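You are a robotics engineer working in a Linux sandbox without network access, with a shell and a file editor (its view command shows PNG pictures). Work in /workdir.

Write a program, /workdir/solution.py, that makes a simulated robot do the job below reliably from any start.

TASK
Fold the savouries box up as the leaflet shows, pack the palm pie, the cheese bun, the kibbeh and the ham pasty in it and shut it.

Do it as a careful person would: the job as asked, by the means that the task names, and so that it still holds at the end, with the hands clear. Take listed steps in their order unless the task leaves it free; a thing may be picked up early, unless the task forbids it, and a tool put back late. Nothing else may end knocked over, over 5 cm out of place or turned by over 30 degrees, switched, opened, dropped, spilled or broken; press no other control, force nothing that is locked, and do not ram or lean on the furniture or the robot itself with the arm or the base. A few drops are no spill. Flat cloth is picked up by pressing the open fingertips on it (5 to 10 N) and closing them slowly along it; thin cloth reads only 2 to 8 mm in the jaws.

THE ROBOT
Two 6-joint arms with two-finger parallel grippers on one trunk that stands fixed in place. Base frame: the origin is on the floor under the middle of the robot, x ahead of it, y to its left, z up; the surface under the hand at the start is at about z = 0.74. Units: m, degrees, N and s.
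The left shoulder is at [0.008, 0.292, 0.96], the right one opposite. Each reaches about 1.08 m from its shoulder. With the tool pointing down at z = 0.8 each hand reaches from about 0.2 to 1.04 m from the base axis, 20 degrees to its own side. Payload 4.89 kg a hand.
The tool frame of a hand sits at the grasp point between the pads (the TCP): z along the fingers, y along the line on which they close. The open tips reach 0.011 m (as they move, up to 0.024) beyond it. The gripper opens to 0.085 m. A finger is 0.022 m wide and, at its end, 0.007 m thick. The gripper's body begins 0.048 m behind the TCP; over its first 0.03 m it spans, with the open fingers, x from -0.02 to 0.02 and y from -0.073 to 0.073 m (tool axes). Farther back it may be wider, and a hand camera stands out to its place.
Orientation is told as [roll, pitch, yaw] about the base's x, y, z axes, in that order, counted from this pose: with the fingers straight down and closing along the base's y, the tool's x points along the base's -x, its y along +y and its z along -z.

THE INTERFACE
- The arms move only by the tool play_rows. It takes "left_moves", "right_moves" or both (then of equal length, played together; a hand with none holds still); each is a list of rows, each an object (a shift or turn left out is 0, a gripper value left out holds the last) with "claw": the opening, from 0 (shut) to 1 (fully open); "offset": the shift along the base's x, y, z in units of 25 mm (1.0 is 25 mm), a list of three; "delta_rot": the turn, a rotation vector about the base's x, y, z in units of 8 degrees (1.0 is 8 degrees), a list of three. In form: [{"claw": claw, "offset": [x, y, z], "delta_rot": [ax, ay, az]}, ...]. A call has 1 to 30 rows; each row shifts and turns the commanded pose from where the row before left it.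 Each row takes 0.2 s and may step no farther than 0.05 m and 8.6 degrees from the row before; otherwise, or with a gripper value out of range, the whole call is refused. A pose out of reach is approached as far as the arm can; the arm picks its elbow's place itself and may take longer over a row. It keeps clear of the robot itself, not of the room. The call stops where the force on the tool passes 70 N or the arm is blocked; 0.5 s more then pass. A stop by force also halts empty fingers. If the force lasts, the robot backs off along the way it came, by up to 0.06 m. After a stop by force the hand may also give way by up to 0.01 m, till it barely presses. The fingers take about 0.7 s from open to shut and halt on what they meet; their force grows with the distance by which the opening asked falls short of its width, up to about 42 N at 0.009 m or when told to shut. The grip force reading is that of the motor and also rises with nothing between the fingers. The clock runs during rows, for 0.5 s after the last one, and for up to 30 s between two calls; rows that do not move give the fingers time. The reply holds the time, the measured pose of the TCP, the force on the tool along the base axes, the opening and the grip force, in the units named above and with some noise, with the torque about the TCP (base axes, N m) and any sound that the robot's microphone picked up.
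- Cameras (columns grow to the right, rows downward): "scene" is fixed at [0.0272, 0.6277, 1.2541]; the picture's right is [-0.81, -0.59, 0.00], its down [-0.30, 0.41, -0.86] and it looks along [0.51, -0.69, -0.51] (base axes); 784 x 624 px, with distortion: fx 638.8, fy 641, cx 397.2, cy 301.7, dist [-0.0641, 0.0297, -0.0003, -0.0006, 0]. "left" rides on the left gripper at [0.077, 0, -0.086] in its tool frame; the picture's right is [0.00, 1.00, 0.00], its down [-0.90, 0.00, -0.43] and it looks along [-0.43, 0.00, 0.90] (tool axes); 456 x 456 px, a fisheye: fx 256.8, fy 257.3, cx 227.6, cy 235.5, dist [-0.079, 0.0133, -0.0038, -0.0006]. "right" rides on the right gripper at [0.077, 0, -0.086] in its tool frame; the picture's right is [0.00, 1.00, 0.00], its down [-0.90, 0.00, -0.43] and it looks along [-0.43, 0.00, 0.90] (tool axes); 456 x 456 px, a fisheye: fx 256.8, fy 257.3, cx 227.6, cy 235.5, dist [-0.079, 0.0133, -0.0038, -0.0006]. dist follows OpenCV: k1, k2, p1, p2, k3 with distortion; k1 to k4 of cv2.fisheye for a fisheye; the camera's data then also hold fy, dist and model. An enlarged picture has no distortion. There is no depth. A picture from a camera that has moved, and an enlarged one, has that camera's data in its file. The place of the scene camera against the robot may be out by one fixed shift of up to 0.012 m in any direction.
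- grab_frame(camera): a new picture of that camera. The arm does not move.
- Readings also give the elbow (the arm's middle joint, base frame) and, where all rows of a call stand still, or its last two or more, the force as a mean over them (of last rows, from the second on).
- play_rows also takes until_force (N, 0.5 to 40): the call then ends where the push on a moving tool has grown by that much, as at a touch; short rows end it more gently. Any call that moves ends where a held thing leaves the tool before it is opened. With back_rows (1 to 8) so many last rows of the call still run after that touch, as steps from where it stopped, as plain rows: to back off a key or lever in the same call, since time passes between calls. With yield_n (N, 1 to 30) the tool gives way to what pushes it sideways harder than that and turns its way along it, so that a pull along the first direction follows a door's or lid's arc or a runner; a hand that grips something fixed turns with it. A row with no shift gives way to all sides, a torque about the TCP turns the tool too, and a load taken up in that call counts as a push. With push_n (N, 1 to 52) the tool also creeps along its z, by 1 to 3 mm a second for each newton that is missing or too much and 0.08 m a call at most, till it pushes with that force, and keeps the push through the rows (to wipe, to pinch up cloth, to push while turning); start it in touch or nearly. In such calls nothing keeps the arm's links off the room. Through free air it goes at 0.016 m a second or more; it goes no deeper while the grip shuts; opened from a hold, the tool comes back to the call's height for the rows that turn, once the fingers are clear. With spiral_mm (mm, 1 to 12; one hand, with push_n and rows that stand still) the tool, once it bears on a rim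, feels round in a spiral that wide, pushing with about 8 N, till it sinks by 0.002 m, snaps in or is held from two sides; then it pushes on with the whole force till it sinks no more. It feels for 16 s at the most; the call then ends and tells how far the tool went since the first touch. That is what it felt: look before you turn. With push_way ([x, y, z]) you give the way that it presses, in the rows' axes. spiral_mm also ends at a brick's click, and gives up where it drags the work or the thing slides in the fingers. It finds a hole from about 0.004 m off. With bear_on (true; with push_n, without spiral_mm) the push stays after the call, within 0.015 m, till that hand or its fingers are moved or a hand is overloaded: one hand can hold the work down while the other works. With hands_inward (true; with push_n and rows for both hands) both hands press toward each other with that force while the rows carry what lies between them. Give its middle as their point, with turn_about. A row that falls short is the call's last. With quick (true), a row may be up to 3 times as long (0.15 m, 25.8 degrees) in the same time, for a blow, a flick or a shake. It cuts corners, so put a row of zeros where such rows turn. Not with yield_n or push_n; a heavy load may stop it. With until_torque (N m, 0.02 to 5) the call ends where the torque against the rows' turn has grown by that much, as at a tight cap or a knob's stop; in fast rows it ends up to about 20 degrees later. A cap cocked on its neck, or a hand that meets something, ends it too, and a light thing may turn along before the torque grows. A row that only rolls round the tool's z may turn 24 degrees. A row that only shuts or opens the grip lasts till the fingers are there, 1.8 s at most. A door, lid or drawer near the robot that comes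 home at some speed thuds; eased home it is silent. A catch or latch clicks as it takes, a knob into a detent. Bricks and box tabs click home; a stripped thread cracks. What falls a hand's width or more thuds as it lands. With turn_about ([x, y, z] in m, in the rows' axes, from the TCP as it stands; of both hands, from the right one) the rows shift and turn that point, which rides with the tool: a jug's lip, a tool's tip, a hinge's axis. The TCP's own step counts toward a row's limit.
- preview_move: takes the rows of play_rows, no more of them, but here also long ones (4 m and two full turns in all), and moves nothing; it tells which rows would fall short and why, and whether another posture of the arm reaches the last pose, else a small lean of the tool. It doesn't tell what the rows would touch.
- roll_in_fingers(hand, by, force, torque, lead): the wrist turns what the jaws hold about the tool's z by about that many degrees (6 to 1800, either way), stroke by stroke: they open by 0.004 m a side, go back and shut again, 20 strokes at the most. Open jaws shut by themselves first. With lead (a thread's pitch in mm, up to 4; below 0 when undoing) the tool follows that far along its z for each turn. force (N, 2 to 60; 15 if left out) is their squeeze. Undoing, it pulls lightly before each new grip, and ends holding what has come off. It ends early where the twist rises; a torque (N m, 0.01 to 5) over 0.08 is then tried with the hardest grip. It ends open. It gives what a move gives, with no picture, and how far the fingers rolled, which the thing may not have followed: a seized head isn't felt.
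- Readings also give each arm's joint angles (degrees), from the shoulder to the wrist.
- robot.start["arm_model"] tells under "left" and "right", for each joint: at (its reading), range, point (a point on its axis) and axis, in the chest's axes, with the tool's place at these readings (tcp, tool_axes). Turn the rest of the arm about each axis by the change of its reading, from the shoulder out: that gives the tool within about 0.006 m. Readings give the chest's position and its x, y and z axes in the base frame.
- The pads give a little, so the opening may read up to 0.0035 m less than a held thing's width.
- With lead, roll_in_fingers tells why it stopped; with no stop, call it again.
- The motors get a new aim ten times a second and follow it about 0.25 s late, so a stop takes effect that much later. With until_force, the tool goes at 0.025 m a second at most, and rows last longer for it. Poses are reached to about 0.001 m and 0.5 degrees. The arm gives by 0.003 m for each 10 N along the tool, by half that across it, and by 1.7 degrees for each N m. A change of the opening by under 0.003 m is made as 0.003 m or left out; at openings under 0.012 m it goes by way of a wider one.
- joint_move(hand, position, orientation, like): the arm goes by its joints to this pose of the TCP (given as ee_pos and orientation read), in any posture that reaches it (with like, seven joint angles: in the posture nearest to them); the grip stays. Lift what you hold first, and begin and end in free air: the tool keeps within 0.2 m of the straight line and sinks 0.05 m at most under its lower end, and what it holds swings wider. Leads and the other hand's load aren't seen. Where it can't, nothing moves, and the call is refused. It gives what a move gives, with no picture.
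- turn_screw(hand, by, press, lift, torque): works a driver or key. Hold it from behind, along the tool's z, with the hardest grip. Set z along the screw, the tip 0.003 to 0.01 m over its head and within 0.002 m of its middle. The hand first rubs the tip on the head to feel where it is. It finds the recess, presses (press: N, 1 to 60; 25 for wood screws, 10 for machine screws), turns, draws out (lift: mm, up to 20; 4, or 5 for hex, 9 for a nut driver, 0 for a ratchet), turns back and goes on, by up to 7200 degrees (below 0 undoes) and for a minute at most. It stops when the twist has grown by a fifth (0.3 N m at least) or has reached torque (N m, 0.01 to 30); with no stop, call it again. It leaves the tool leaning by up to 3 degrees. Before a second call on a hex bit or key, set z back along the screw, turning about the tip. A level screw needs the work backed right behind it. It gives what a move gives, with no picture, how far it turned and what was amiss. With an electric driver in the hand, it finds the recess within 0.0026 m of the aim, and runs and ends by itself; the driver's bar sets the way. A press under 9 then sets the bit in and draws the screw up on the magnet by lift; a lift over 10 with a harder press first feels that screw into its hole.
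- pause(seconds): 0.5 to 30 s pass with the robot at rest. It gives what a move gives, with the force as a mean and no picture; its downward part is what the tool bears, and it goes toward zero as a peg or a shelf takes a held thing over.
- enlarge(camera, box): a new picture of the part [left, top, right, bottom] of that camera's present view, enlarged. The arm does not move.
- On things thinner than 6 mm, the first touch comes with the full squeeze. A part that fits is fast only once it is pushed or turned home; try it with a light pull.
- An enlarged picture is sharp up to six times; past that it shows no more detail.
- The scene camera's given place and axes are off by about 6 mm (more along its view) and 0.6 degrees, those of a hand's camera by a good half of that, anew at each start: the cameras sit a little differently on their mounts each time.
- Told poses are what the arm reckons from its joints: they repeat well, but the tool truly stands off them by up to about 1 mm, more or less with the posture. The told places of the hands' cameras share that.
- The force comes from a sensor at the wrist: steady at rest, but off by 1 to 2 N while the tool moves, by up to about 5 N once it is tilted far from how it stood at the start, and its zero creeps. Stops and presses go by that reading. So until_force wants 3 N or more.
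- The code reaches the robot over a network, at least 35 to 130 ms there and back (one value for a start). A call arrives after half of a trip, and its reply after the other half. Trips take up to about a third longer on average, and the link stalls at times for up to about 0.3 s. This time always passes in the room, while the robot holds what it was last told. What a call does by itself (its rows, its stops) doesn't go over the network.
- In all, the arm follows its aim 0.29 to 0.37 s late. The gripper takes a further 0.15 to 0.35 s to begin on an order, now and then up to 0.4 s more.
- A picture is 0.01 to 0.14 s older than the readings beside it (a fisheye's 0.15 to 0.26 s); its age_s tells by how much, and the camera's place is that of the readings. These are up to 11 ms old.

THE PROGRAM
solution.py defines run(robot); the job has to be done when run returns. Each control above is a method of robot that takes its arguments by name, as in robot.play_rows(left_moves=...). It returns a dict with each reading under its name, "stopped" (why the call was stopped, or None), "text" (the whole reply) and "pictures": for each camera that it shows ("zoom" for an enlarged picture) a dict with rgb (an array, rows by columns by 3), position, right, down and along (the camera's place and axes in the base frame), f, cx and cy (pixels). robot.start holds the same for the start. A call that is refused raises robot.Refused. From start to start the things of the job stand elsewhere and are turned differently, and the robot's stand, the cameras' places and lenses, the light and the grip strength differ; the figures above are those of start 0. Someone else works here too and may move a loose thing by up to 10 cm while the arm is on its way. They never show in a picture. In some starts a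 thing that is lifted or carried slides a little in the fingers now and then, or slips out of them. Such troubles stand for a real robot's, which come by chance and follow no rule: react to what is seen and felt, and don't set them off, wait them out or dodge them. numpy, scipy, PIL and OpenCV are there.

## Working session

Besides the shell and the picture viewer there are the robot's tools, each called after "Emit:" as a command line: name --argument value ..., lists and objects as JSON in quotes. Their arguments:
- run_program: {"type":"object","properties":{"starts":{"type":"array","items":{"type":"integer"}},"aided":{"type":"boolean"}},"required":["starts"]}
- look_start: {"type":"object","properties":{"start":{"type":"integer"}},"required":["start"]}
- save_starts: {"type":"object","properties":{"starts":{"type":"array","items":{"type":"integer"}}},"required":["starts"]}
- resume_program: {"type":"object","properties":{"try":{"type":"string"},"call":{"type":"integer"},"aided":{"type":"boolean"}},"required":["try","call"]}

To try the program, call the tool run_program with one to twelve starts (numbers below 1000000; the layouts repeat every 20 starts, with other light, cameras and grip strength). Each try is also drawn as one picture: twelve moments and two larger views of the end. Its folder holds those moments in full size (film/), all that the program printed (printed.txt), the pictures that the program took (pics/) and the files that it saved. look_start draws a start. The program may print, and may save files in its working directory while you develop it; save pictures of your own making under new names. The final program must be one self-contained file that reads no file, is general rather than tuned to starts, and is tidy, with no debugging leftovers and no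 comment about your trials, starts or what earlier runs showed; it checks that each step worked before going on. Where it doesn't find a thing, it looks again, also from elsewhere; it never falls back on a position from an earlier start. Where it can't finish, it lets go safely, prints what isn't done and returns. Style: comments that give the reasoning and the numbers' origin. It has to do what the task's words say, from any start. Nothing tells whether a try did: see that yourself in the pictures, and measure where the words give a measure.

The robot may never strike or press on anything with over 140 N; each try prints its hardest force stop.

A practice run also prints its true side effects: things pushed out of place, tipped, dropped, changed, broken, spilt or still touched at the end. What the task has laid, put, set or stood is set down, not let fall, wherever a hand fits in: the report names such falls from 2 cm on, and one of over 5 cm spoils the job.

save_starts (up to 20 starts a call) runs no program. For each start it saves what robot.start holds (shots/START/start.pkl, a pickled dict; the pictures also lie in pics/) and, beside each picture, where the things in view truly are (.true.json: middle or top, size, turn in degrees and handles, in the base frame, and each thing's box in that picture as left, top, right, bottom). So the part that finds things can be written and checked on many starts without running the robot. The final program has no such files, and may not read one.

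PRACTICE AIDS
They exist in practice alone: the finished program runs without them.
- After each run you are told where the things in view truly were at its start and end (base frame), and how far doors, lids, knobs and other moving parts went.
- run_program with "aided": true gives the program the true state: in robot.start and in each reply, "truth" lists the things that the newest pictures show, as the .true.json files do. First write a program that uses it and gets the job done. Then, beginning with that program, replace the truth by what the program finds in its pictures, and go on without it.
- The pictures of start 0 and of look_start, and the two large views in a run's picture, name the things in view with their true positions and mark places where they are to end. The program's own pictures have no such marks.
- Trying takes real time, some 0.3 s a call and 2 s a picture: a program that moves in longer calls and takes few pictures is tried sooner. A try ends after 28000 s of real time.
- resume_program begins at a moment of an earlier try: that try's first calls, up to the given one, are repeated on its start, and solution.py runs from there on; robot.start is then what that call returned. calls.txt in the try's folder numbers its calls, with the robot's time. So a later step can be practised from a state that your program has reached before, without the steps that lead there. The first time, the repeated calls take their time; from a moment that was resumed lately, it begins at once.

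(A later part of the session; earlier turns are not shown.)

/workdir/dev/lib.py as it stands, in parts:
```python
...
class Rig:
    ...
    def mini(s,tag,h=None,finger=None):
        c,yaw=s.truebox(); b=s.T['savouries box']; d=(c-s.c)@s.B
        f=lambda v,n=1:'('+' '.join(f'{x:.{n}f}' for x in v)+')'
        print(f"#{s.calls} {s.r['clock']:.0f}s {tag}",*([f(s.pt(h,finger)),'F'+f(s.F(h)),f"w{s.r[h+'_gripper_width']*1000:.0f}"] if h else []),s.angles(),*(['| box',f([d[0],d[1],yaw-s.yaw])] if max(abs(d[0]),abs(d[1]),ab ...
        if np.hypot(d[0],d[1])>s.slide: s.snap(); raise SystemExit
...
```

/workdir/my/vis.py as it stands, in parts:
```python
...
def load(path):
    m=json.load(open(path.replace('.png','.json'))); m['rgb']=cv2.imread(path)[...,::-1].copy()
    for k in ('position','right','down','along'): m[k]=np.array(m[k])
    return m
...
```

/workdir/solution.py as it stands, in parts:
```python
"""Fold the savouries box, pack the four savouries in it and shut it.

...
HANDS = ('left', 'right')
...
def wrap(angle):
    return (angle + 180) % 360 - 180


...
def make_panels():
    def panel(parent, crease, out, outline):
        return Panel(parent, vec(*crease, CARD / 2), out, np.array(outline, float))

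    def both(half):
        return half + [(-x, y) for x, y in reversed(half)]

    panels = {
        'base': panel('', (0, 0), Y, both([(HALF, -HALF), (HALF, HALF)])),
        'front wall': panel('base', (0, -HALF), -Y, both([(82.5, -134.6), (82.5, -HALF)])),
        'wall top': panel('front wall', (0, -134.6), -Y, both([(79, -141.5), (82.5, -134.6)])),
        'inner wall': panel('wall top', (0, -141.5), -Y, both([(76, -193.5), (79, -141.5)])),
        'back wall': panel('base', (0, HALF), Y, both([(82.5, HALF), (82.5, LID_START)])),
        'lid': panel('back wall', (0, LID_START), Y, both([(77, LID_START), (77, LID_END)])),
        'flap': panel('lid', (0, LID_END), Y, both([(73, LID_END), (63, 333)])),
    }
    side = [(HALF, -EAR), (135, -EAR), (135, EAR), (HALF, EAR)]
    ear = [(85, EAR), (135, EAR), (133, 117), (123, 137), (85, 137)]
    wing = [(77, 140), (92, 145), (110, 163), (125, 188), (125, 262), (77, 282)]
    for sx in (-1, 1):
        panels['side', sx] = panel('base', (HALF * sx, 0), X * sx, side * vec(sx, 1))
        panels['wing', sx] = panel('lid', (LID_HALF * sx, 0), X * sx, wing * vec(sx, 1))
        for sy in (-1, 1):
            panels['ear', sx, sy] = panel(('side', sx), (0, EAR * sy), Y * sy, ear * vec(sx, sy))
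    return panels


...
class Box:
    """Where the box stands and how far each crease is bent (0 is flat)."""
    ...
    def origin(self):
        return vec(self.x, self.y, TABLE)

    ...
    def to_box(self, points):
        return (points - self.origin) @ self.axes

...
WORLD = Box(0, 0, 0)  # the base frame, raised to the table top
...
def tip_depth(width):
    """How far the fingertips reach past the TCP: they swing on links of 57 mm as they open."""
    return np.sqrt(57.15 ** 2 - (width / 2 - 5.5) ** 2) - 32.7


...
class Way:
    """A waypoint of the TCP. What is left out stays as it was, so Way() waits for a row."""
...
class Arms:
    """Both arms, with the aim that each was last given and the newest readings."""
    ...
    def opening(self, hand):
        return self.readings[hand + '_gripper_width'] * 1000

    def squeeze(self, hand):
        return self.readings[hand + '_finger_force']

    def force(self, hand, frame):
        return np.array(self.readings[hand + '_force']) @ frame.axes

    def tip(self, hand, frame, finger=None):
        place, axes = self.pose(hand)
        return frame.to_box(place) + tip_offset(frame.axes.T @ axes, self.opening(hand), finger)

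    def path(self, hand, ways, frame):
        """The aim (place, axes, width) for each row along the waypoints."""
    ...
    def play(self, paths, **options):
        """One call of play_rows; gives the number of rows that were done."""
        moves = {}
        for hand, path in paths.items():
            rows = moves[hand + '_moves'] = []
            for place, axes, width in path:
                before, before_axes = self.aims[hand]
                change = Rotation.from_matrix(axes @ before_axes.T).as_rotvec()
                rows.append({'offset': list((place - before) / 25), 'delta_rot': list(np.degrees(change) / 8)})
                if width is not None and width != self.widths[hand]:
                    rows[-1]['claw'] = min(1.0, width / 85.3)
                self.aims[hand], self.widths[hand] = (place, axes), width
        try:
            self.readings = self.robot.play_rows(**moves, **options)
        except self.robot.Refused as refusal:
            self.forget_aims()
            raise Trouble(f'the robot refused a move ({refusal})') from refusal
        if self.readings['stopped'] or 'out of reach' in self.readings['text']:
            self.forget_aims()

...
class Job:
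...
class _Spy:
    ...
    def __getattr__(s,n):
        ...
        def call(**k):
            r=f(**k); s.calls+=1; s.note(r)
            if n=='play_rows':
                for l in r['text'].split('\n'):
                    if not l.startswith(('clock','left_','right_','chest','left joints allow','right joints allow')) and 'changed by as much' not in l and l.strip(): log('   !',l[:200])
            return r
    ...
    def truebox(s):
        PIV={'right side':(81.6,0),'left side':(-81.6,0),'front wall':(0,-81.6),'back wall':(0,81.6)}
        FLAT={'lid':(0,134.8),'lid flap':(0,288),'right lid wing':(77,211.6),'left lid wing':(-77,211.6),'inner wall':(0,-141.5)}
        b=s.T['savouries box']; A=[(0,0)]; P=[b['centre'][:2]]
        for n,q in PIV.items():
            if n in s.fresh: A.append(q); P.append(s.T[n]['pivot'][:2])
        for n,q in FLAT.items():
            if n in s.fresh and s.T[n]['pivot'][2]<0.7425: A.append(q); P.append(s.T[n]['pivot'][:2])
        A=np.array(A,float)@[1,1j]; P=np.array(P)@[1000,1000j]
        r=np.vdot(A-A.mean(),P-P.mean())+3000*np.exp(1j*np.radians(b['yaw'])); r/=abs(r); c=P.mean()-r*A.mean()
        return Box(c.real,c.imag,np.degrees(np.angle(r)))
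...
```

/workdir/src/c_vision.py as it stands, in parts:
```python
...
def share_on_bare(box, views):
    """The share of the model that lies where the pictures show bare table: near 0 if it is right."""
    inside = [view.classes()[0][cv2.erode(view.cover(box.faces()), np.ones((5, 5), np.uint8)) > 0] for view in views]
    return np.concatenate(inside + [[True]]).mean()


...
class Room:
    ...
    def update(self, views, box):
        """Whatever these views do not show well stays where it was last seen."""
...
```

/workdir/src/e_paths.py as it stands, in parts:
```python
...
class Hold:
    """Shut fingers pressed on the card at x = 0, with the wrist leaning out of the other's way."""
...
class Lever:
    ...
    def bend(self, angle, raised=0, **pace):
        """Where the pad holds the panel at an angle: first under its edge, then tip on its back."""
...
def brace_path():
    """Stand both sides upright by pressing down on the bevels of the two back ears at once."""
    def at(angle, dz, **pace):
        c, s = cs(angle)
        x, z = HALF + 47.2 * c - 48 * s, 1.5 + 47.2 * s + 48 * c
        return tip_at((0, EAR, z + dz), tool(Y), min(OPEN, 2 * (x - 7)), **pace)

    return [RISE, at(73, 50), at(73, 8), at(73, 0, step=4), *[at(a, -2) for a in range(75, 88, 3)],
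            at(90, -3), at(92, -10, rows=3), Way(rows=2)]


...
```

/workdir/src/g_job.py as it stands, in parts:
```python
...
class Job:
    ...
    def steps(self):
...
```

```bash
cd /workdir && ls runs/043_start13/pics | head -30 && cat > src/z_trace.py <<'EOF'


# ---- development only
import pickle, base64, sys, time, traceback
from scipy.spatial import cKDTree
np.set_printoptions(precision=1,suppress=True,linewidth=200)
_L=open('log.txt','w')
def log(*a): _L.write(' '.join(str(x) for x in a)+'\n'); _L.flush()
_print=print
def print(*a): log('>>>',*a); _print(*a)
_N={'front wall':'front wall','wall top':'wall top','inner wall':'inner wall','back wall':'back wall','lid':'lid','flap':'lid flap'}
for _sx,_n in ((-1,'left'),(1,'right')):
    _N['side',_sx]=_n+' side'; _N['wing',_sx]=_n+' lid wing'; _N['ear',_sx,-1]=_n+' front ear'; _N['ear',_sx,1]=_n+' back ear'
_ab=lambda n:''.join(w[0] for w in n.split()).upper() if ' ' in n else n
_f=lambda v,n=1:'('+' '.join(f'{x:.{n}f}' for x in v)+')'
def _cloud(w):
    t=tip_depth(w); h=w/2; P=[]
    def box(x0,x1,y0,y1,z0,z1):
        g=np.meshgrid(*[np.linspace(a,b,2+int((b-a)/12)) for a,b in ((x0,x1),(y0,y1),(z0,z1))]); P.append(np.stack([a.ravel() for a in g],1))
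    for b in [(-55,-30,-15,15,-128,-85),(66,100,-15,15,-122,-86),(38,66,-8,8,-132,-108),(-20,20,-42,42,-100,-52)]: box(*b)
    for s in (1,-1):
        n=len(P); box(-11,11,h,h+7,t-38,t); box(-8,8,h+7,h+14,t-42,t-6); box(-14,14,h,h+32,t-58,t-44)
        e=63+w*0.15
        for f in np.linspace(0,1,6): P.append(np.array([[x,(h+32)*(1-f)+e*f,(t-52)*(1-f)+(-72-w*0.3)*f] for x in (-12,12)]))
        for q in P[n:]: q[:,1]*=s
    a,z=np.meshgrid(np.arange(0,6.28,0.4),np.arange(-290,-99,20)); P.append(np.stack([39*np.cos(a).ravel(),39*np.sin(a).ravel(),z.ravel()],1))
    return np.vstack(P)
class _Spy:
    def __init__(s,robot): s._r=robot; s.T={}; s.fresh=set(); s.calls=_FROM[0] if _FROM else 0; s.shown={}; s.Refused=robot.Refused; s.start=robot.start; s.clock=0; s.note(robot.start)
    def note(s,r):
        s.fresh=set(); s.clock=r.get('clock',s.clock)
        for t in r.get('truth') or []:
            n=t['name'].replace('savouries box ',''); s.T[n]=t; s.fresh.add(n)
    def __getattr__(s,n):
        f=getattr(s._r,n)
        def call(**k):
            s.calls+=1; r=f(**k); s.note(r)
            if n in('play_rows','pause'):
                for l in r['text'].split('\n'):
                    if not l.startswith(('clock','left_','right_','chest','left joints allow','right joints allow')) and 'changed by as much' not in l and l.strip() and n!='pause' or 'heard' in l: log('   !',s.calls,l[:170])
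            return r
        return call
    def truebox(s):
        PIV={'right side':(81.6,0),'left side':(-81.6,0),'front wall':(0,-81.6),'back wall':(0,81.6)}
        FLAT={'lid':(0,134.8),'lid flap':(0,288),'right lid wing':(77,211.6),'left lid wing':(-77,211.6),'inner wall':(0,-141.5)}
        if 'savouries box' not in s.T: return None
        b=s.T['savouries box']; A=[(0,0)]; P=[b['centre'][:2]]
        for n,q in PIV.items():
            if n in s.fresh: A.append(q); P.append(s.T[n]['pivot'][:2])
        for n,q in FLAT.items():
            if n in s.fresh and s.T[n]['pivot'][2]<0.7425: A.append(q); P.append(s.T[n]['pivot'][:2])
        A=np.array(A,float)@[1,1j]; P=np.array(P)@[1000,1000j]
        r=np.vdot(A-A.mean(),P-P.mean())+3000*np.exp(1j*np.radians(b['yaw'])); r/=abs(r); c=P.mean()-r*A.mean()
        return Box(c.real,c.imag,np.degrees(np.angle(r)),{k:s.T[n]['now'] for k,n in _N.items() if n in s.T})
    def angles(s):
        return ' '.join(f"{_ab(n)}={t['now']:.0f}" for n,t in sorted(s.T.items()) if 'now' in t and n in s.fresh and abs(t['now']-s.shown.get(n,0))>1.9 and not s.shown.update({n:t['now']}))
_J=[]
def _where():
    out=[]; f=sys._getframe(2)
    while f and f.f_code.co_name not in('work','_work','run'):
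        if f.f_code.co_name not in('move','_move','<lambda>','_see','do','_do'): out.append(f'{f.f_code.co_name}:{f.f_lineno}' if not out else f.f_code.co_name)
        f=f.f_back
    return '<'.join(out[:2])
_amove=Arms.move
def _move(s,ways,frame,**k):
    job=_J[0]; spy=s.robot; tag=_where()
    P={h:s.path(h,ways.get(h) or [Way()],frame) for h in HANDS}; n=max(map(len,P.values())); worst=(99,0)
    for i in range(0,n,2):
        Q=[P[h][min(i,len(P[h])-1)] for h in HANDS]
        if np.linalg.norm(Q[0][0]-Q[1][0])<300:
            C=[_cloud(s.opening(h) if q[2] is None else q[2])@q[1].T+q[0] for h,q in zip(HANDS,Q)]
            worst=min(worst,(cKDTree(C[0]).query(C[1],distance_upper_bound=30)[0].min(),i))
    try: return _amove(s,ways,frame,**k)
    finally:
        b=job.box or WORLD; t=spy.truebox(); o=''
        for h in HANDS:
            F=s.force(h,b)
            if h in ways or np.linalg.norm(F)>6: o+=f" {h[0].upper()}"+_f(s.tip(h,b),0)+(f"F"+_f(F,0) if np.linalg.norm(F)>3 else '')+f"w{s.opening(h):.0f}"+(f"g{s.squeeze(h):.1f}" if s.squeeze(h)>0.4 else '')
        if t and job.box:
            d=b.to_box(t.origin)
            if max(abs(d[0]),abs(d[1]),abs(wrap(t.yaw-b.yaw))*2)>2: o+=' |box'+_f([d[0],d[1],wrap(t.yaw-b.yaw)])
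            if spy.T['savouries box']['tilt']: o+=f" tilt {spy.T['savouries box']['tilt']}"
        log(f"#{spy.calls} {spy.clock:.0f}s {tag}{o}",spy.angles(),f'HANDS {worst[0]:.0f}@{worst[1]}/{n}' if worst[0]<14 else '')
Arms.move=_move
_fit=fit_box; _F=[]
def fit_box(box,views,*a,**k):
    fit=_fit(box,views,*a,**k); _F.append((fit,share_on_bare(fit.box,views[1:]))); return fit
_jsee=Job.see; _SEEN=[]
def _see(s,*a,**k):
    del _F[:]; t0=time.process_time(); before=s.box; ok=False
    try: r=_jsee(s,*a,**k); ok=True; return r
    finally:
        t=s.robot.truebox(); o=''
        if t:
            d=t.to_box(s.box.origin); o='err'+_f([d[0],d[1],wrap(s.box.yaw-t.yaw)])+' '+' '.join(f"{_ab(_N[n])}={s.bend(n):.0f}/{v:.0f}" for n,v in t.bend.items() if abs(s.bend(n)-v)>3.5 and n not in s.firm)
        else: o=_f([s.box.x,s.box.y,s.box.yaw])+' '+' '.join(f"{_ab(_N[n])}={v:.0f}" for n,v in s.box.bend.items() if abs(before.bend.get(n,0)-v)>3)
        log(f"  see#{s.robot.calls}",'' if ok else 'FAILED',' '.join(f"[e{f.edges} d{max(f.doubt['x'],f.doubt['y']):.1f} b{b:.3f}]" for f,b in _F),o,f'{time.process_time()-t0:.1f}s',s.robot.angles())
        _SEEN.append(dict(call=s.robot.calls,before=_plain(before),args=a,after=_plain(s.box),true=_plain(t),firm=set(s.firm),mounts=s.mounts,room=_room(s.room)))
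        pickle.dump(_SEEN,open('seen.pkl','wb'))
Job.see=_see
_ff=find_food
def find_food(view,food,foot,*a,**k):
    p=_ff(view,food,foot,*a,**k); spy=_J[0].robot; t=spy.T.get(food.name); o=''
    if p and t: o='err'+_f([*(p.origin[:2]-np.array(t['centre'][:2])*1000),0 if food.round else wrap(2*(p.yaw-t['yaw']))/2])
    if t: o+=' true in box'+_f(_J[0].box.to_box(np.array(t['centre'])*1000),0)+f" tilt {t['tilt']}"
    log(f"  food#{spy.calls}",food.name,f'foot {foot}',_f([p.x,p.y,p.yaw],0) if p else None,o); return p
_plain=lambda b:b and (b.x,b.y,b.yaw,dict(b.bend))
_room=lambda r:(r.edges,_plain(r.tray),_plain(r.leaflet))
def _state(j): return dict(box=_plain(j.box),hands=j.hands,firm=set(j.firm),holding=j.holding and (j.holding.y,j.holding.end,j.holding.lean,j.holding.press),mounts=j.mounts,room=_room(j.room),aims=dict(j.arms.aims),widths=dict(j.arms.widths))
def _restore(j,d):
    j.box=Box(*d['box']); j.hands=d['hands']; j.firm=set(d['firm']); j.holding=d['holding'] and Hold(*d['holding']); j.mounts=d['mounts']
    j.room.edges=d['room'][0]; j.room.tray=Box(*d['room'][1]); j.room.leaflet=Box(*d['room'][2]); j.arms.aims=dict(d['aims']); j.arms.widths=dict(d['widths'])
_STATES={}
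_jinit=Job.__init__
def _init(s,robot): _jinit(s,robot); _J[:]=[s]
Job.__init__=_init
_jsurvey=Job.survey
def _survey(s):
    if _FROM: _restore(s,_FROM[2])
    else: _jsurvey(s)
    _STATES['first']=_state(s); t=s.robot.truebox()
    log('survey',_f([s.box.x,s.box.y,s.box.yaw]),s.hands,'err'+_f([*t.to_box(s.box.origin)[:2],wrap(s.box.yaw-t.yaw)]) if t else '')
Job.survey=_survey
_jwork=Job.work
def _work(s,steps):
    total=len(steps)
    for i,st in enumerate(steps):
        def _do(i=i,do=st.do,name=st.name):
            if i==_STOP: log('STOP'); raise SystemExit
            if s.attempt>=_TRIES: log('GIVE UP'); raise SystemExit
            do(); _STATES[s.robot.calls]=(i+1,_state(s)); pickle.dump(_STATES,open('states.pkl','wb'))
            log(f'== DONE {i} {name} at call {s.robot.calls}, {s.robot.clock:.0f}s')
        st.do=_do
    if _FROM: _restore(s,_FROM[1][1]); del steps[:_FROM[1][0]]
    _jwork(s,steps)
Job.work=_work
_bp=best_place
def best_place(room,box,needs):
    t0=time.process_time(); g,m=_bp(room,box,needs); log('  plan',_f([box.x,box.y,box.yaw],0),'->',_f([g.x,g.y,g.yaw],0),f'margin {m:.0f}',f'{time.process_time()-t0:.1f}s'); return g,m
_run=run
def run(robot):
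    try: _run(_Spy(robot))
    except SystemExit: pass
    except Exception: log(traceback.format_exc()); raise
EOF
cat > dv.py <<'EOF'
#!/usr/bin/env python3
"""dv.py [from=RUN:CALL] [stop=N] [tries=N]: development build"""
import sys,glob,pickle,base64,subprocess
o=dict(a.split('=') for a in sys.argv[1:])
s=''.join(open(f).read() for f in sorted(glob.glob('/workdir/src/[a-z]_*.py')))
fr='None'
if 'from' in o:
    r,c=o['from'].split(':'); S=pickle.load(open(glob.glob(f'/workdir/runs/{r}*/states.pkl')[0],'rb'))
    fr=f"pickle.loads(base64.b64decode({base64.b64encode(pickle.dumps((int(c),S[int(c)],S['first'])))!r}))"
s+=f"\n_FROM={fr}\n_STOP={o.get('stop',99)}\n_TRIES={o.get('tries',9)}\n"
open('/workdir/solution.py','w').write(s); compile(s,'solution.py','exec')
EOF
chmod +x dv.py; ./dv.py stop=5 tries=2
```

```text
000_left.json
000_left.png
000_right.json
000_right.png
000_scene.json
000_scene.png
002_left.json
002_left.png
003_right.json
003_right.png
006_left.json
006_left.png
007_right.json
007_right.png
009_left.json
009_left.png
010_right.json
010_right.png
011_scene.json
011_scene.png
```

```bash
cd /workdir && ./dv.py tries=2
```

```text
(no output)
```

Emit:
run_program --starts '[13,0,7,18]' --aided true

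```text
start 13: the program ran to its end; ended at 184 s after 129 calls; force stops 2, the hardest at 70 N; side effects: none; picture: runs/044_start13/film.png
truly, at the start (base frame, m): savouries box middle [0.572, 0.192, 0.741], turned -9.0 degrees; palm pie middle [0.542, -0.215, 0.758], turned -3.0 degrees; savouries box inside top [0.572, 0.193, 0.743], turned -9.0 degrees; cheese bun middle [0.625, -0.219, 0.758], turned -3.0 degrees; kibbeh middle [0.546, -0.131, 0.758], turned 77.0 degrees; ham pasty middle [0.629, -0.135, 0.755], turned 97.0 degrees; savouries box front wall middle [0.555, 0.085, 0.741], turned to -0.0 degrees (shut 90.0, open 0.0); savouries box wall top middle [0.55, 0.055, 0.741], turned to -0.0 degrees (shut 90.0, open 0.0); savouries box left side middle [0.465, 0.209, 0.741], turned to -0.0 degrees (shut 90.0, open 0.0); savouries box left front ear middle [0.448, 0.102, 0.741], turned to -0.0 degrees (shut 90.0, open 0.0); savouries box inner wall middle [0.546, 0.026, 0.741], turned to -0.0 degrees (shut 90.0, open 0.0); savouries box right side middle [0.679, 0.174, 0.741], turned to -0.0 degrees (shut 90.0, open 0.0); savouries box right front ear middle [0.662, 0.068, 0.741], turned to -0.0 degrees (shut 90.0, open 0.0); savouries box back wall middle [0.589, 0.298, 0.741], turned to -0.0 degrees (shut 90.0, open 0.0); savouries box left back ear middle [0.482, 0.315, 0.741], turned to 0.0 degrees (shut 90.0, open 0.0); small baking tray middle [0.586, -0.175, 0.744], turned -3.0 degrees
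truly, at the end (base frame, m): savouries box middle [0.523, 0.197, 0.742], turned 0.0 degrees; palm pie middle [0.542, -0.215, 0.758], turned -3.0 degrees; savouries box inside top [0.523, 0.198, 0.743], turned 0.0 degrees; cheese bun middle [0.625, -0.219, 0.758], turned -3.0 degrees; kibbeh middle [0.546, -0.131, 0.758], turned 77.0 degrees; ham pasty middle [0.629, -0.135, 0.755], turned 97.0 degrees; savouries box left front ear middle [0.45, 0.119, 0.78], turned to 91.1 degrees (shut 90.0, open 0.0); savouries box wall top middle [0.523, 0.059, 0.742], turned to 0.9 degrees (shut 90.0, open 0.0); savouries box inner wall middle [0.523, 0.029, 0.742], turned to -0.0 degrees (shut 90.0, open 0.0); savouries box front wall middle [0.523, 0.088, 0.742], turned to 0.0 degrees (shut 90.0, open 0.0); savouries box lid middle [0.523, 0.408, 0.742], turned to -0.1 degrees (shut 90.0, open 0.0); savouries box lid flap middle [0.523, 0.506, 0.742], turned to 0.0 degrees (shut 90.0, open 0.0); savouries box right front ear middle [0.618, 0.089, 0.764], turned to -0.7 degrees (shut 90.0, open 0.0); savouries box left lid wing middle [0.426, 0.412, 0.742], turned to 0.1 degrees (shut 90.0, open 0.0); savouries box right lid wing middle [0.621, 0.411, 0.742], turned to 0.1 degrees (shut 90.0, open 0.0); savouries box right side middle [0.618, 0.197, 0.765], turned to 60.2 degrees (shut 90.0, open 0.0)
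truly, parts that move: savouries box front wall turns from 90 (shut) to 0 (open) degrees: -0 at the start, -0 to 0.8 on the way, 0 at the end; savouries box wall top turns from 90 (shut) to 0 (open) degrees: -0 at the start, -0 to 1.1 on the way, 0.9 at the end; savouries box left side turns from 90 (shut) to 0 (open) degrees: -0 at the start, -0 to 116.4 on the way, 54.4 at the end; savouries box left front ear turns from 90 (shut) to 0 (open) degrees: -0 at the start, -2.5 to 146.8 on the way, 91.1 at the end; savouries box inner wall turns from 90 (shut) to 0 (open) degrees: -0 at the start, -0 to -0 on the way, -0 at the end; savouries box right side turns from 90 (shut) to 0 (open) degrees: -0 at the start, -0 to 108.9 on the way, 60.2 at the end; savouries box right front ear turns from 90 (shut) to 0 (open) degrees: -0 at the start, -0.8 to -0 on the way, -0.7 at the end; savouries box back wall turns from 90 (shut) to 0 (open) degrees: -0 at the start, -0 to 0.1 on the way, 0.1 at the end
turn in two ears: a move fell short (stopped in row 21 (right hand): the force on the tool passed its limit at 70 N (the readings are from after the stop); the commanded pose is now the measured one)
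turn in two ears: an ear still stands out
turn in two ears: a move fell short (stopped in row 6 (left hand): the force on the tool passed its limit at 70 N (the readings are from after the stop); the commanded pose is now the measured one)

start 0: the program ran to its end; ended at 316 s after 182 calls; force stops 1, the hardest at 70 N; side effects: none; picture: runs/044_start0/film.png
truly, at the start (base frame, m): savouries box middle [0.471, -0.036, 0.741], turned 25.0 degrees; palm pie middle [0.383, -0.283, 0.758], turned -98.0 degrees; savouries box inside top [0.47, -0.034, 0.743], turned 25.0 degrees; cheese bun middle [0.372, -0.365, 0.758], turned -98.0 degrees; kibbeh middle [0.466, -0.294, 0.758], turned -18.0 degrees; ham pasty middle [0.455, -0.376, 0.755], turned 2.0 degrees; savouries box leaflet middle [0.808, -0.028, 0.873], turned -94.0 degrees; savouries box right side middle [0.569, 0.01, 0.741], turned to -0.0 degrees (shut 90.0, open 0.0); savouries box right front ear middle [0.614, -0.087, 0.741], turned to -0.0 degrees (shut 90.0, open 0.0); savouries box right back ear middle [0.523, 0.108, 0.741], turned to 0.0 degrees (shut 90.0, open 0.0); savouries box front wall middle [0.517, -0.134, 0.741], turned to -0.0 degrees (shut 90.0, open 0.0); savouries box back wall middle [0.425, 0.062, 0.741], turned to -0.0 degrees (shut 90.0, open 0.0); savouries box wall top middle [0.53, -0.161, 0.741], turned to -0.0 degrees (shut 90.0, open 0.0); savouries box right lid wing middle [0.468, 0.2, 0.741], turned to 0.0 degrees (shut 90.0, open 0.0); savouries box inner wall middle [0.542, -0.187, 0.741], turned to -0.0 degrees (shut 90.0, open 0.0); savouries box lid middle [0.381, 0.156, 0.741], turned to 0.0 degrees (shut 90.0, open 0.0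)
truly, at the end (base frame, m): savouries box middle [0.484, 0.171, 0.742], turned -10.0 degrees; palm pie middle [0.382, -0.296, 0.758], turned -107.0 degrees; savouries box inside top [0.485, 0.172, 0.743], turned -10.0 degrees; cheese bun middle [0.357, -0.376, 0.758], turned -107.0 degrees; kibbeh middle [0.463, -0.32, 0.758], turned -27.0 degrees; ham pasty middle [0.439, -0.4, 0.755], turned -7.0 degrees; savouries box inner wall middle [0.463, 0.051, 0.801], turned to 17.9 degrees (shut 90.0, open 0.0); savouries box wall top middle [0.462, 0.045, 0.772], turned to 55.3 degrees (shut 90.0, open 0.0); savouries box lid middle [0.522, 0.379, 0.741], turned to 0.1 degrees (shut 90.0, open 0.0); savouries box left back ear middle [0.423, 0.289, 0.77], turned to 19.5 degrees (shut 90.0, open 0.0); savouries box right back ear middle [0.56, 0.236, 0.777], turned to 91.2 degrees (shut 90.0, open 0.0); savouries box front wall middle [0.466, 0.068, 0.755], turned to 30.9 degrees (shut 90.0, open 0.0); savouries box back wall middle [0.503, 0.277, 0.742], turned to -0.2 degrees (shut 90.0, open 0.0); savouries box left front ear middle [0.409, 0.106, 0.776], turned to 91.7 degrees (shut 90.0, open 0.0); savouries box right lid wing middle [0.618, 0.365, 0.742], turned to 0.2 degrees (shut 90.0, open 0.0); savouries box right front ear middle [0.533, 0.084, 0.776], turned to 93.9 degrees (shut 90.0, open 0.0)
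truly, parts that move: savouries box right side turns from 90 (shut) to 0 (open) degrees: -0 at the start, -0 to 109 on the way, 70 at the end; savouries box right front ear turns from 90 (shut) to 0 (open) degrees: -0 at the start, -1.4 to 170.6 on the way, 93.9 at the end; savouries box right back ear turns from 90 (shut) to 0 (open) degrees: 0 at the start, -0.6 to 167 on the way, 91.2 at the end; savouries box front wall turns from 90 (shut) to 0 (open) degrees: -0 at the start, -0 to 117.4 on the way, 30.9 at the end; savouries box back wall turns from 90 (shut) to 0 (open) degrees: -0 at the start, -6.3 to 0.3 on the way, -0.2 at the end; savouries box wall top turns from 90 (shut) to 0 (open) degrees: -0 at the start, -0 to 96.2 on the way, 55.3 at the end; savouries box right lid wing turns from 90 (shut) to 0 (open) degrees: 0 at the start, 0 to 0.2 on the way, 0.2 at the end; savouries box inner wall turns from 90 (shut) to 0 (open) degrees: -0 at the start, -0 to 37 on the way, 17.9 at the end
turn in two ears: a move fell short (stopped in row 11 (right hand): the force on the tool passed its limit at 70 N (the readings are from after the stop); the commanded pose is now the measured one)
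lock the front wall: the inner wall did not roll down
lock the front wall: the inner wall did not roll down

start 7: the program ran to its end; ended at 132 s after 89 calls; force stops 1, the hardest at 88 N; side effects: none; picture: runs/044_start7/film.png
truly, at the start (base frame, m): savouries box middle [0.481, 0.281, 0.741], turned -48.0 degrees; palm pie middle [0.556, -0.104, 0.758], turned 170.0 degrees; savouries box inside top [0.482, 0.282, 0.743], turned -48.0 degrees; cheese bun middle [0.473, -0.089, 0.758], turned 170.0 degrees; kibbeh middle [0.541, -0.187, 0.758], turned -110.0 degrees; ham pasty middle [0.459, -0.172, 0.755], turned -90.0 degrees; savouries box right back ear middle [0.633, 0.273, 0.741], turned to 0.0 degrees (shut 90.0, open 0.0); savouries box right side middle [0.553, 0.201, 0.741], turned to -0.0 degrees (shut 90.0, open 0.0); savouries box leaflet middle [0.881, 0.151, 0.873], turned -99.0 degrees; savouries box right lid wing middle [0.705, 0.352, 0.741], turned to 0.0 degrees (shut 90.0, open 0.0); savouries box back wall middle [0.561, 0.353, 0.741], turned to -0.0 degrees (shut 90.0, open 0.0); savouries box lid middle [0.638, 0.422, 0.741], turned to 0.0 degrees (shut 90.0, open 0.0); savouries box right front ear middle [0.473, 0.129, 0.741], turned to -0.0 degrees (shut 90.0, open 0.0); small baking tray middle [0.507, -0.138, 0.744], turned 170.0 degrees; savouries box front wall middle [0.4, 0.209, 0.741], turned to -0.0 degrees (shut 90.0, open 0.0); savouries box left back ear middle [0.488, 0.433, 0.741], turned to 0.0 degrees (shut 90.0, open 0.0)
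truly, at the end (base frame, m): savouries box middle [0.482, 0.282, 0.742], turned -45.0 degrees; palm pie middle [0.556, -0.104, 0.758], turned 170.0 degrees; savouries box inside top [0.483, 0.283, 0.743], turned -45.0 degrees; cheese bun middle [0.473, -0.089, 0.758], turned 170.0 degrees; kibbeh middle [0.541, -0.187, 0.758], turned -110.0 degrees; ham pasty middle [0.459, -0.172, 0.755], turned -90.0 degrees; savouries box wall top middle [0.383, 0.185, 0.742], turned to -0.0 degrees (shut 90.0, open 0.0); savouries box inner wall middle [0.362, 0.164, 0.742], turned to -0.0 degrees (shut 90.0, open 0.0); savouries box front wall middle [0.404, 0.206, 0.742], turned to 0.6 degrees (shut 90.0, open 0.0); savouries box right front ear middle [0.473, 0.138, 0.763], turned to -0.7 degrees (shut 90.0, open 0.0); savouries box left front ear middle [0.338, 0.274, 0.764], turned to -0.4 degrees (shut 90.0, open 0.0); savouries box lid middle [0.632, 0.43, 0.741], turned to 0.0 degrees (shut 90.0, open 0.0); savouries box lid flap middle [0.702, 0.499, 0.742], turned to 0.0 degrees (shut 90.0, open 0.0); savouries box right lid wing middle [0.703, 0.363, 0.742], turned to 0.0 degrees (shut 90.0, open 0.0); savouries box left lid wing middle [0.566, 0.502, 0.742], turned to 0.0 degrees (shut 90.0, open 0.0); savouries box right side middle [0.549, 0.213, 0.764], turned to 55.9 degrees (shut 90.0, open 0.0)
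truly, parts that move: savouries box right back ear turns from 90 (shut) to 0 (open) degrees: 0 at the start, -0.7 to 166.8 on the way, 91 at the end; savouries box right side turns from 90 (shut) to 0 (open) degrees: -0 at the start, -0 to 109.7 on the way, 55.9 at the end; savouries box right lid wing turns from 90 (shut) to 0 (open) degrees: 0 at the start, 0 to 0 on the way, 0 at the end; savouries box back wall turns from 90 (shut) to 0 (open) degrees: -0 at the start, -0 to 0.4 on the way, -0 at the end; savouries box lid turns from 90 (shut) to 0 (open) degrees: 0 at the start, -0.5 to 0 on the way, 0 at the end; savouries box right front ear turns from 90 (shut) to 0 (open) degrees: -0 at the start, -0.7 to -0 on the way, -0.7 at the end; savouries box front wall turns from 90 (shut) to 0 (open) degrees: -0 at the start, -0 to 0.9 on the way, 0.6 at the end; savouries box left back ear turns from 90 (shut) to 0 (open) degrees: 0 at the start, -2.3 to 167.1 on the way, 90.4 at the end
turn in two ears: an ear still stands out
turn in two ears: a move fell short (stopped in row 8 (left hand): the force on the tool passed its limit at 88 N (the readings are from after the stop); the commanded pose is now the measured one)

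start 18: the program ran to its end; ended at 93 s after 65 calls; force stops 1, the hardest at 70 N; side effects: none; picture: runs/044_start18/film.png
truly, at the start (base frame, m): savouries box middle [0.595, 0.204, 0.741], turned 62.0 degrees; palm pie middle [0.806, -0.083, 0.758], turned -175.0 degrees; savouries box inside top [0.593, 0.205, 0.743], turned 62.0 degrees; cheese bun middle [0.723, -0.09, 0.758], turned -175.0 degrees; kibbeh middle [0.813, -0.166, 0.758], turned -95.0 degrees; ham pasty middle [0.73, -0.174, 0.755], turned -75.0 degrees; savouries box back wall middle [0.5, 0.255, 0.741], turned to -0.0 degrees (shut 90.0, open 0.0); savouries box right side middle [0.646, 0.299, 0.741], turned to -0.0 degrees (shut 90.0, open 0.0); savouries box right back ear middle [0.552, 0.35, 0.741], turned to 0.0 degrees (shut 90.0, open 0.0); savouries box left side middle [0.543, 0.109, 0.741], turned to -0.0 degrees (shut 90.0, open 0.0); savouries box front wall middle [0.69, 0.152, 0.741], turned to -0.0 degrees (shut 90.0, open 0.0); savouries box left back ear middle [0.449, 0.16, 0.741], turned to 0.0 degrees (shut 90.0, open 0.0); savouries box right front ear middle [0.741, 0.248, 0.741], turned to -0.0 degrees (shut 90.0, open 0.0); savouries box wall top middle [0.716, 0.138, 0.741], turned to 0.0 degrees (shut 90.0, open 0.0); savouries box lid middle [0.409, 0.304, 0.741], turned to -0.0 degrees (shut 90.0, open 0.0); savouries box left front ear middle [0.638, 0.058, 0.741], turned to -0.0 degrees (shut 90.0, open 0.0)
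truly, at the end (base frame, m): savouries box middle [0.609, 0.203, 0.742], turned 65.0 degrees; palm pie middle [0.806, -0.083, 0.758], turned -175.0 degrees; savouries box inside top [0.608, 0.204, 0.743], turned 65.0 degrees; cheese bun middle [0.723, -0.09, 0.758], turned -175.0 degrees; kibbeh middle [0.813, -0.166, 0.758], turned -95.0 degrees; ham pasty middle [0.73, -0.174, 0.755], turned -75.0 degrees; savouries box left front ear middle [0.667, 0.074, 0.766], turned to -2.3 degrees (shut 90.0, open 0.0); savouries box wall top middle [0.734, 0.144, 0.742], turned to 1.2 degrees (shut 90.0, open 0.0); savouries box inner wall middle [0.761, 0.132, 0.743], turned to -0.0 degrees (shut 90.0, open 0.0); savouries box front wall middle [0.707, 0.157, 0.742], turned to 0.7 degrees (shut 90.0, open 0.0); savouries box right front ear middle [0.745, 0.24, 0.766], turned to -0.5 degrees (shut 90.0, open 0.0); savouries box lid flap middle [0.329, 0.335, 0.741], turned to 0.0 degrees (shut 90.0, open 0.0); savouries box lid middle [0.418, 0.293, 0.742], turned to -0.0 degrees (shut 90.0, open 0.0); savouries box left lid wing middle [0.374, 0.207, 0.742], turned to 0.1 degrees (shut 90.0, open 0.0); savouries box right lid wing middle [0.457, 0.383, 0.742], turned to 0.1 degrees (shut 90.0, open 0.0); savouries box left side middle [0.571, 0.121, 0.767], turned to 70.1 degrees (shut 90.0, open 0.0)
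truly, parts that move: savouries box back wall turns from 90 (shut) to 0 (open) degrees: -0 at the start, -8 to -0 on the way, 0 at the end; savouries box right side turns from 90 (shut) to 0 (open) degrees: -0 at the start, -0 to 108.6 on the way, 69.4 at the end; savouries box right back ear turns from 90 (shut) to 0 (open) degrees: 0 at the start, -0.6 to 0 on the way, -0.6 at the end; savouries box left side turns from 90 (shut) to 0 (open) degrees: -0 at the start, -0 to 110.9 on the way, 70.1 at the end; savouries box front wall turns from 90 (shut) to 0 (open) degrees: -0 at the start, -0 to 2 on the way, 0.7 at the end; savouries box left back ear turns from 90 (shut) to 0 (open) degrees: 0 at the start, -1.8 to 27.1 on the way, 8.5 at the end; savouries box right front ear turns from 90 (shut) to 0 (open) degrees: -0 at the start, -0.6 to -0 on the way, -0.5 at the end; savouries box wall top turns from 90 (shut) to 0 (open) degrees: 0 at the start, 0 to 1.3 on the way, 1.2 at the end
turn in two ears: an ear still stands out
turn in two ears: a move fell short (stopped in row 6 (right hand): the force on the tool passed its limit at 70 N (the readings are from after the stop); the commanded pose is now the measured one)
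```

```bash
cd /workdir; cut -c1-200 runs/044_start13/log.txt
```

```text
#1 3s survey:1035<_survey L(589 339 239)w85 R(590 80 239)w85  
#5 7s survey:1035<_survey L(570 319 199)w85 R(570 99 199)w85  
#9 12s survey:1035<_survey L(550 358 219)w85 R(550 60 219)w85  
survey (571.8 190.9 -9.0) {-1: 'right', 1: 'left'} err(-0.2 -0.5 0.1)
#15 18s hold:1077<fold L(-120 35 133)w47 R(-1 -44 128)w0g32.4  
  see#19  [e660 d0.2 b0.000] err(-0.0 -0.6 -0.1)  0.2s 
#20 23s hold:1080<fold R(0 -44 6)F(-9 -5 39)w0g30.8  
#21 24s hold:1082<fold R(0 -44 6)F(-1 -3 40)w0g30.9  
  see#25  [e496 d0.2 b0.000] err(0.0 -0.7 0.2)  0.2s 
#26 28s press_edge:1146<lift L(-109 35 3)F(-15 1 8)w50g8.9 R(-0 -44 6)F(5 -1 38)w0g31.0  
#27 32s lift:1156<fold L(-101 35 29)F(-12 5 2)w49g6.5 R(0 -44 6)F(5 -2 38)w0g30.6 LS=29 
#29 40s fold:1170 L(-78 34 104)w47 R(0 -44 6)F(2 -2 39)w0g30.9 LBE=-2 LFE=-2 LS=70 
  see#33  [e396 d0.2 b0.000] err(0.2 -0.7 0.1)  0.2s 
== DONE 0 fold up a side at call 33, 42s
#34 46s press_edge:1146<lift L(109 35 4)F(14 1 0)w49g7.2 R(-1 -44 6)F(-5 -3 40)w0g31.1  
#35 49s lift:1156<fold L(100 36 31)F(11 2 1)w49g5.5 R(-1 -44 6)F(-5 -3 40)w0g30.7 RS=32 
#37 58s fold:1170 L(79 34 104)w47 R(-1 -44 6)F(-1 -2 39)w0g30.8 RS=69 
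  see#41  [e315 d0.3 b0.000] err(-0.1 -1.0 0.1)  0.2s 
== DONE 1 fold up a side at call 41, 59s
   ! 42 stops so far: 1, the hardest at 70 N
   ! 42 stopped in row 21 (right hand): the force on the tool passed its limit at 70 N (the readings are from after the stop); the commanded pose is now the measured one
#42 64s fold_ears:1183 L(-86 78 23)w51 R(1 -45 7)F(-1 -1 6)w0g33.2 |box(3.1 -0.3 -1.7) LBE=2 LS=116 
>>> turn in two ears: a move fell short (stopped in row 21 (right hand): the force on the tool passed its limit at 70 N (the readings are from after the stop); the commanded pose is now the measured o
   ! 43 stops so far: 1, the hardest at 70 N
#43 68s back_off:1099 L(-87 79 172)w63 R(1 -45 166)w12 |box(42.4 -5.5 -6.9) LBE=7 LS=70 
   ! 44 stops so far: 1, the hardest at 70 N
#44 70s  L(-0 261 179)w85 R(0 -140 178)w85 |box(42.4 -5.6 -6.9)  
   ! 49 stops so far: 1, the hardest at 70 N
#49 73s see:1058 L(-1 261 179)w85 R(-0 -140 178)w85 |box(42.5 -5.6 -6.9)  
  see#53  [e173 d0.3 b0.091] [e462 d0.2 b0.001] err(0.1 -0.7 0.1) LBE=0/7 0.7s 
  plan (613 178 -16) -> (520 195 0) margin 34 1.1s
   ! 54 stops so far: 1, the hardest at 70 N
#54 78s slide_to:1129<make_room L(-1 261 179)w85 R(-82 -10 119)w70  
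  see#58  [e448 d0.2 b0.000] err(0.2 -0.7 0.2) LBE=0/7 0.2s 
   ! 59 stops so far: 1, the hardest at 70 N
#59 85s slide_to:1131<make_room R(-81 -10 22)F(-0 -0 3)w3g35.4 LS=90 
   ! 60 stops so far: 1, the hardest at 70 N
#60 93s slide_to:1137<make_room L(-0 261 179)w85 R(-82 -10 123)w70 |box(3.4 0.4 0.4) LS=70 
  see#64  [e398 d0.2 b0.010] err(-0.0 -0.8 0.1) LS=31/70 LBE=0/7 0.2s 
   ! 65 stops so far: 1, the hardest at 70 N
#65 96s hold:1077<fold_ears L(-127 116 112)w14 R(-0 -45 127)w0g33.4  
  see#69  [e431 d0.2 b0.013] err(-0.1 -0.4 0.1) LS=32/70 LBE=0/7 0.2s 
   ! 70 stops so far: 1, the hardest at 70 N
#70 101s hold:1080<fold_ears R(0 -44 6)F(-11 -8 42)w0g31.1  
   ! 71 stops so far: 1, the hardest at 70 N
#71 102s hold:1082<fold_ears R(0 -44 6)F(-3 -1 40)w0g30.9  
  see#75  [e323 d0.2 b0.009] err(0.1 -0.7 0.0) LS=32/70 LBE=0/7 0.2s 
   ! 76 stops so far: 1, the hardest at 70 N
   ! 77 stops so far: 1, the hardest at 70 N
#77 113s fold_ears:1183 L(-92 55 104)w50 R(-0 -44 6)F(-2 -0 40)w0g30.7 LBE=88 LS=63 
  see#81  [e362 d0.2 b0.000] err(0.1 -0.7 0.1) LBE=108/88 0.3s 
   ! 82 stops so far: 1, the hardest at 70 N
   ! 83 stops so far: 1, the hardest at 70 N
#83 124s fold_ears:1183 L(92 56 104)w50 R(-0 -44 6)F(-2 -0 40)w0g30.5 RBE=91 RS=62 
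  see#87  [e298 d0.2 b0.000] err(-0.3 -0.6 0.1) LBE=108/88 0.3s 
== DONE 2 turn in two ears at call 87, 125s
   ! 88 stops so far: 1, the hardest at 70 N
#88 128s let_go:1093<hold R(-1 -44 101)w0g32.6  
   ! 89 stops so far: 1, the hardest at 70 N
#89 130s hold:1077<fold_ears L(1 42 127)w0g32.7 R(-127 -114 110)w14  
  see#93  [e407 d0.2 b0.000] err(0.0 -0.3 0.0) LBE=110/88 0.2s 
   ! 94 stops so far: 1, the hardest at 70 N
#94 135s hold:1080<fold_ears L(2 42 8)F(-7 -5 61)w0g31.2 RBE=93 
   ! 95 stops so far: 1, the hardest at 70 N
#95 136s hold:1082<fold_ears L(2 41 8)F(3 2 39)w0g30.4  
  see#99  [e304 d0.2 b0.000] err(0.1 -0.3 -0.0) LBE=110/89 0.2s 
   ! 100 stops so far: 1, the hardest at 70 N
   ! 101 stops so far: 1, the hardest at 70 N
#101 147s fold_ears:1183 L(3 42 8)F(7 5 38)w0g30.7 R(-93 -54 103)w50 |box(3.3 1.6 2.2) LFE=92 LS=66 RS=58 
  see#105  [e341 d0.2 b0.000] err(0.2 -0.4 0.0) LFE=73/91 LBE=110/89 0.3s 
   ! 106 stops so far: 1, the hardest at 70 N
   ! 107 stops so far: 1, the hardest at 70 N
#107 160s fold_ears:1183 L(-2 41 8)F(-7 4 40)w0g31.2 R(92 -54 102)w50 |box(-6.4 0.7 -2.7) LBE=93 LS=62 RS=65 
  see#111  [e271 d0.2 b0.001] err(-0.4 -0.8 0.1) LS=71/62 LFE=73/91 LBE=111/93 0.3s 
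>>> turn in two ears: an ear still stands out
   ! 112 stops so far: 1, the hardest at 70 N
#112 166s back_off:1099 L(0 39 154)w12 R(100 -49 171)w62 LBE=88 LS=58 RBE=91 RS=61 
   ! 113 stops so far: 1, the hardest at 70 N
#113 168s  L(-1 258 165)w85 R(0 -141 179)w85  
  see#117  [e452 d0.2 b0.000] err(-0.0 -0.8 0.1)  0.5s 
   ! 118 stops so far: 1, the hardest at 70 N
#118 173s hold:1077<fold_ears L(-2 38 114)w0g33.0 R(-126 -115 112)w14  
  see#122  [e408 d0.2 b0.000] err(-0.0 -0.6 0.0)  0.2s 
   ! 123 stops so far: 2, the hardest at 70 N
   ! 123 stopped in row 6 (left hand): the force on the tool passed its limit at 70 N (the readings are from after the stop); the commanded pose is now the measured one
#123 177s hold:1080<fold_ears L(-2 37 9)w0  
>>> turn in two ears: a move fell short (stopped in row 6 (left hand): the force on the tool passed its limit at 70 N (the readings are from after the stop); the commanded pose is now the measured one
   ! 124 stops so far: 2, the hardest at 70 N
#124 180s back_off:1099 L(-2 37 168)w12 R(-126 -116 167)w26 LS=54 
   ! 125 stops so far: 2, the hardest at 70 N
#125 183s  L(-0 260 179)w85 R(-0 -140 179)w85  
  see#129  [e466 d0.2 b0.000] err(-0.4 -0.6 -0.0) LFE=79/91 LBE=48/88 RBE=95/91 0.5s 
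GIVE UP
```

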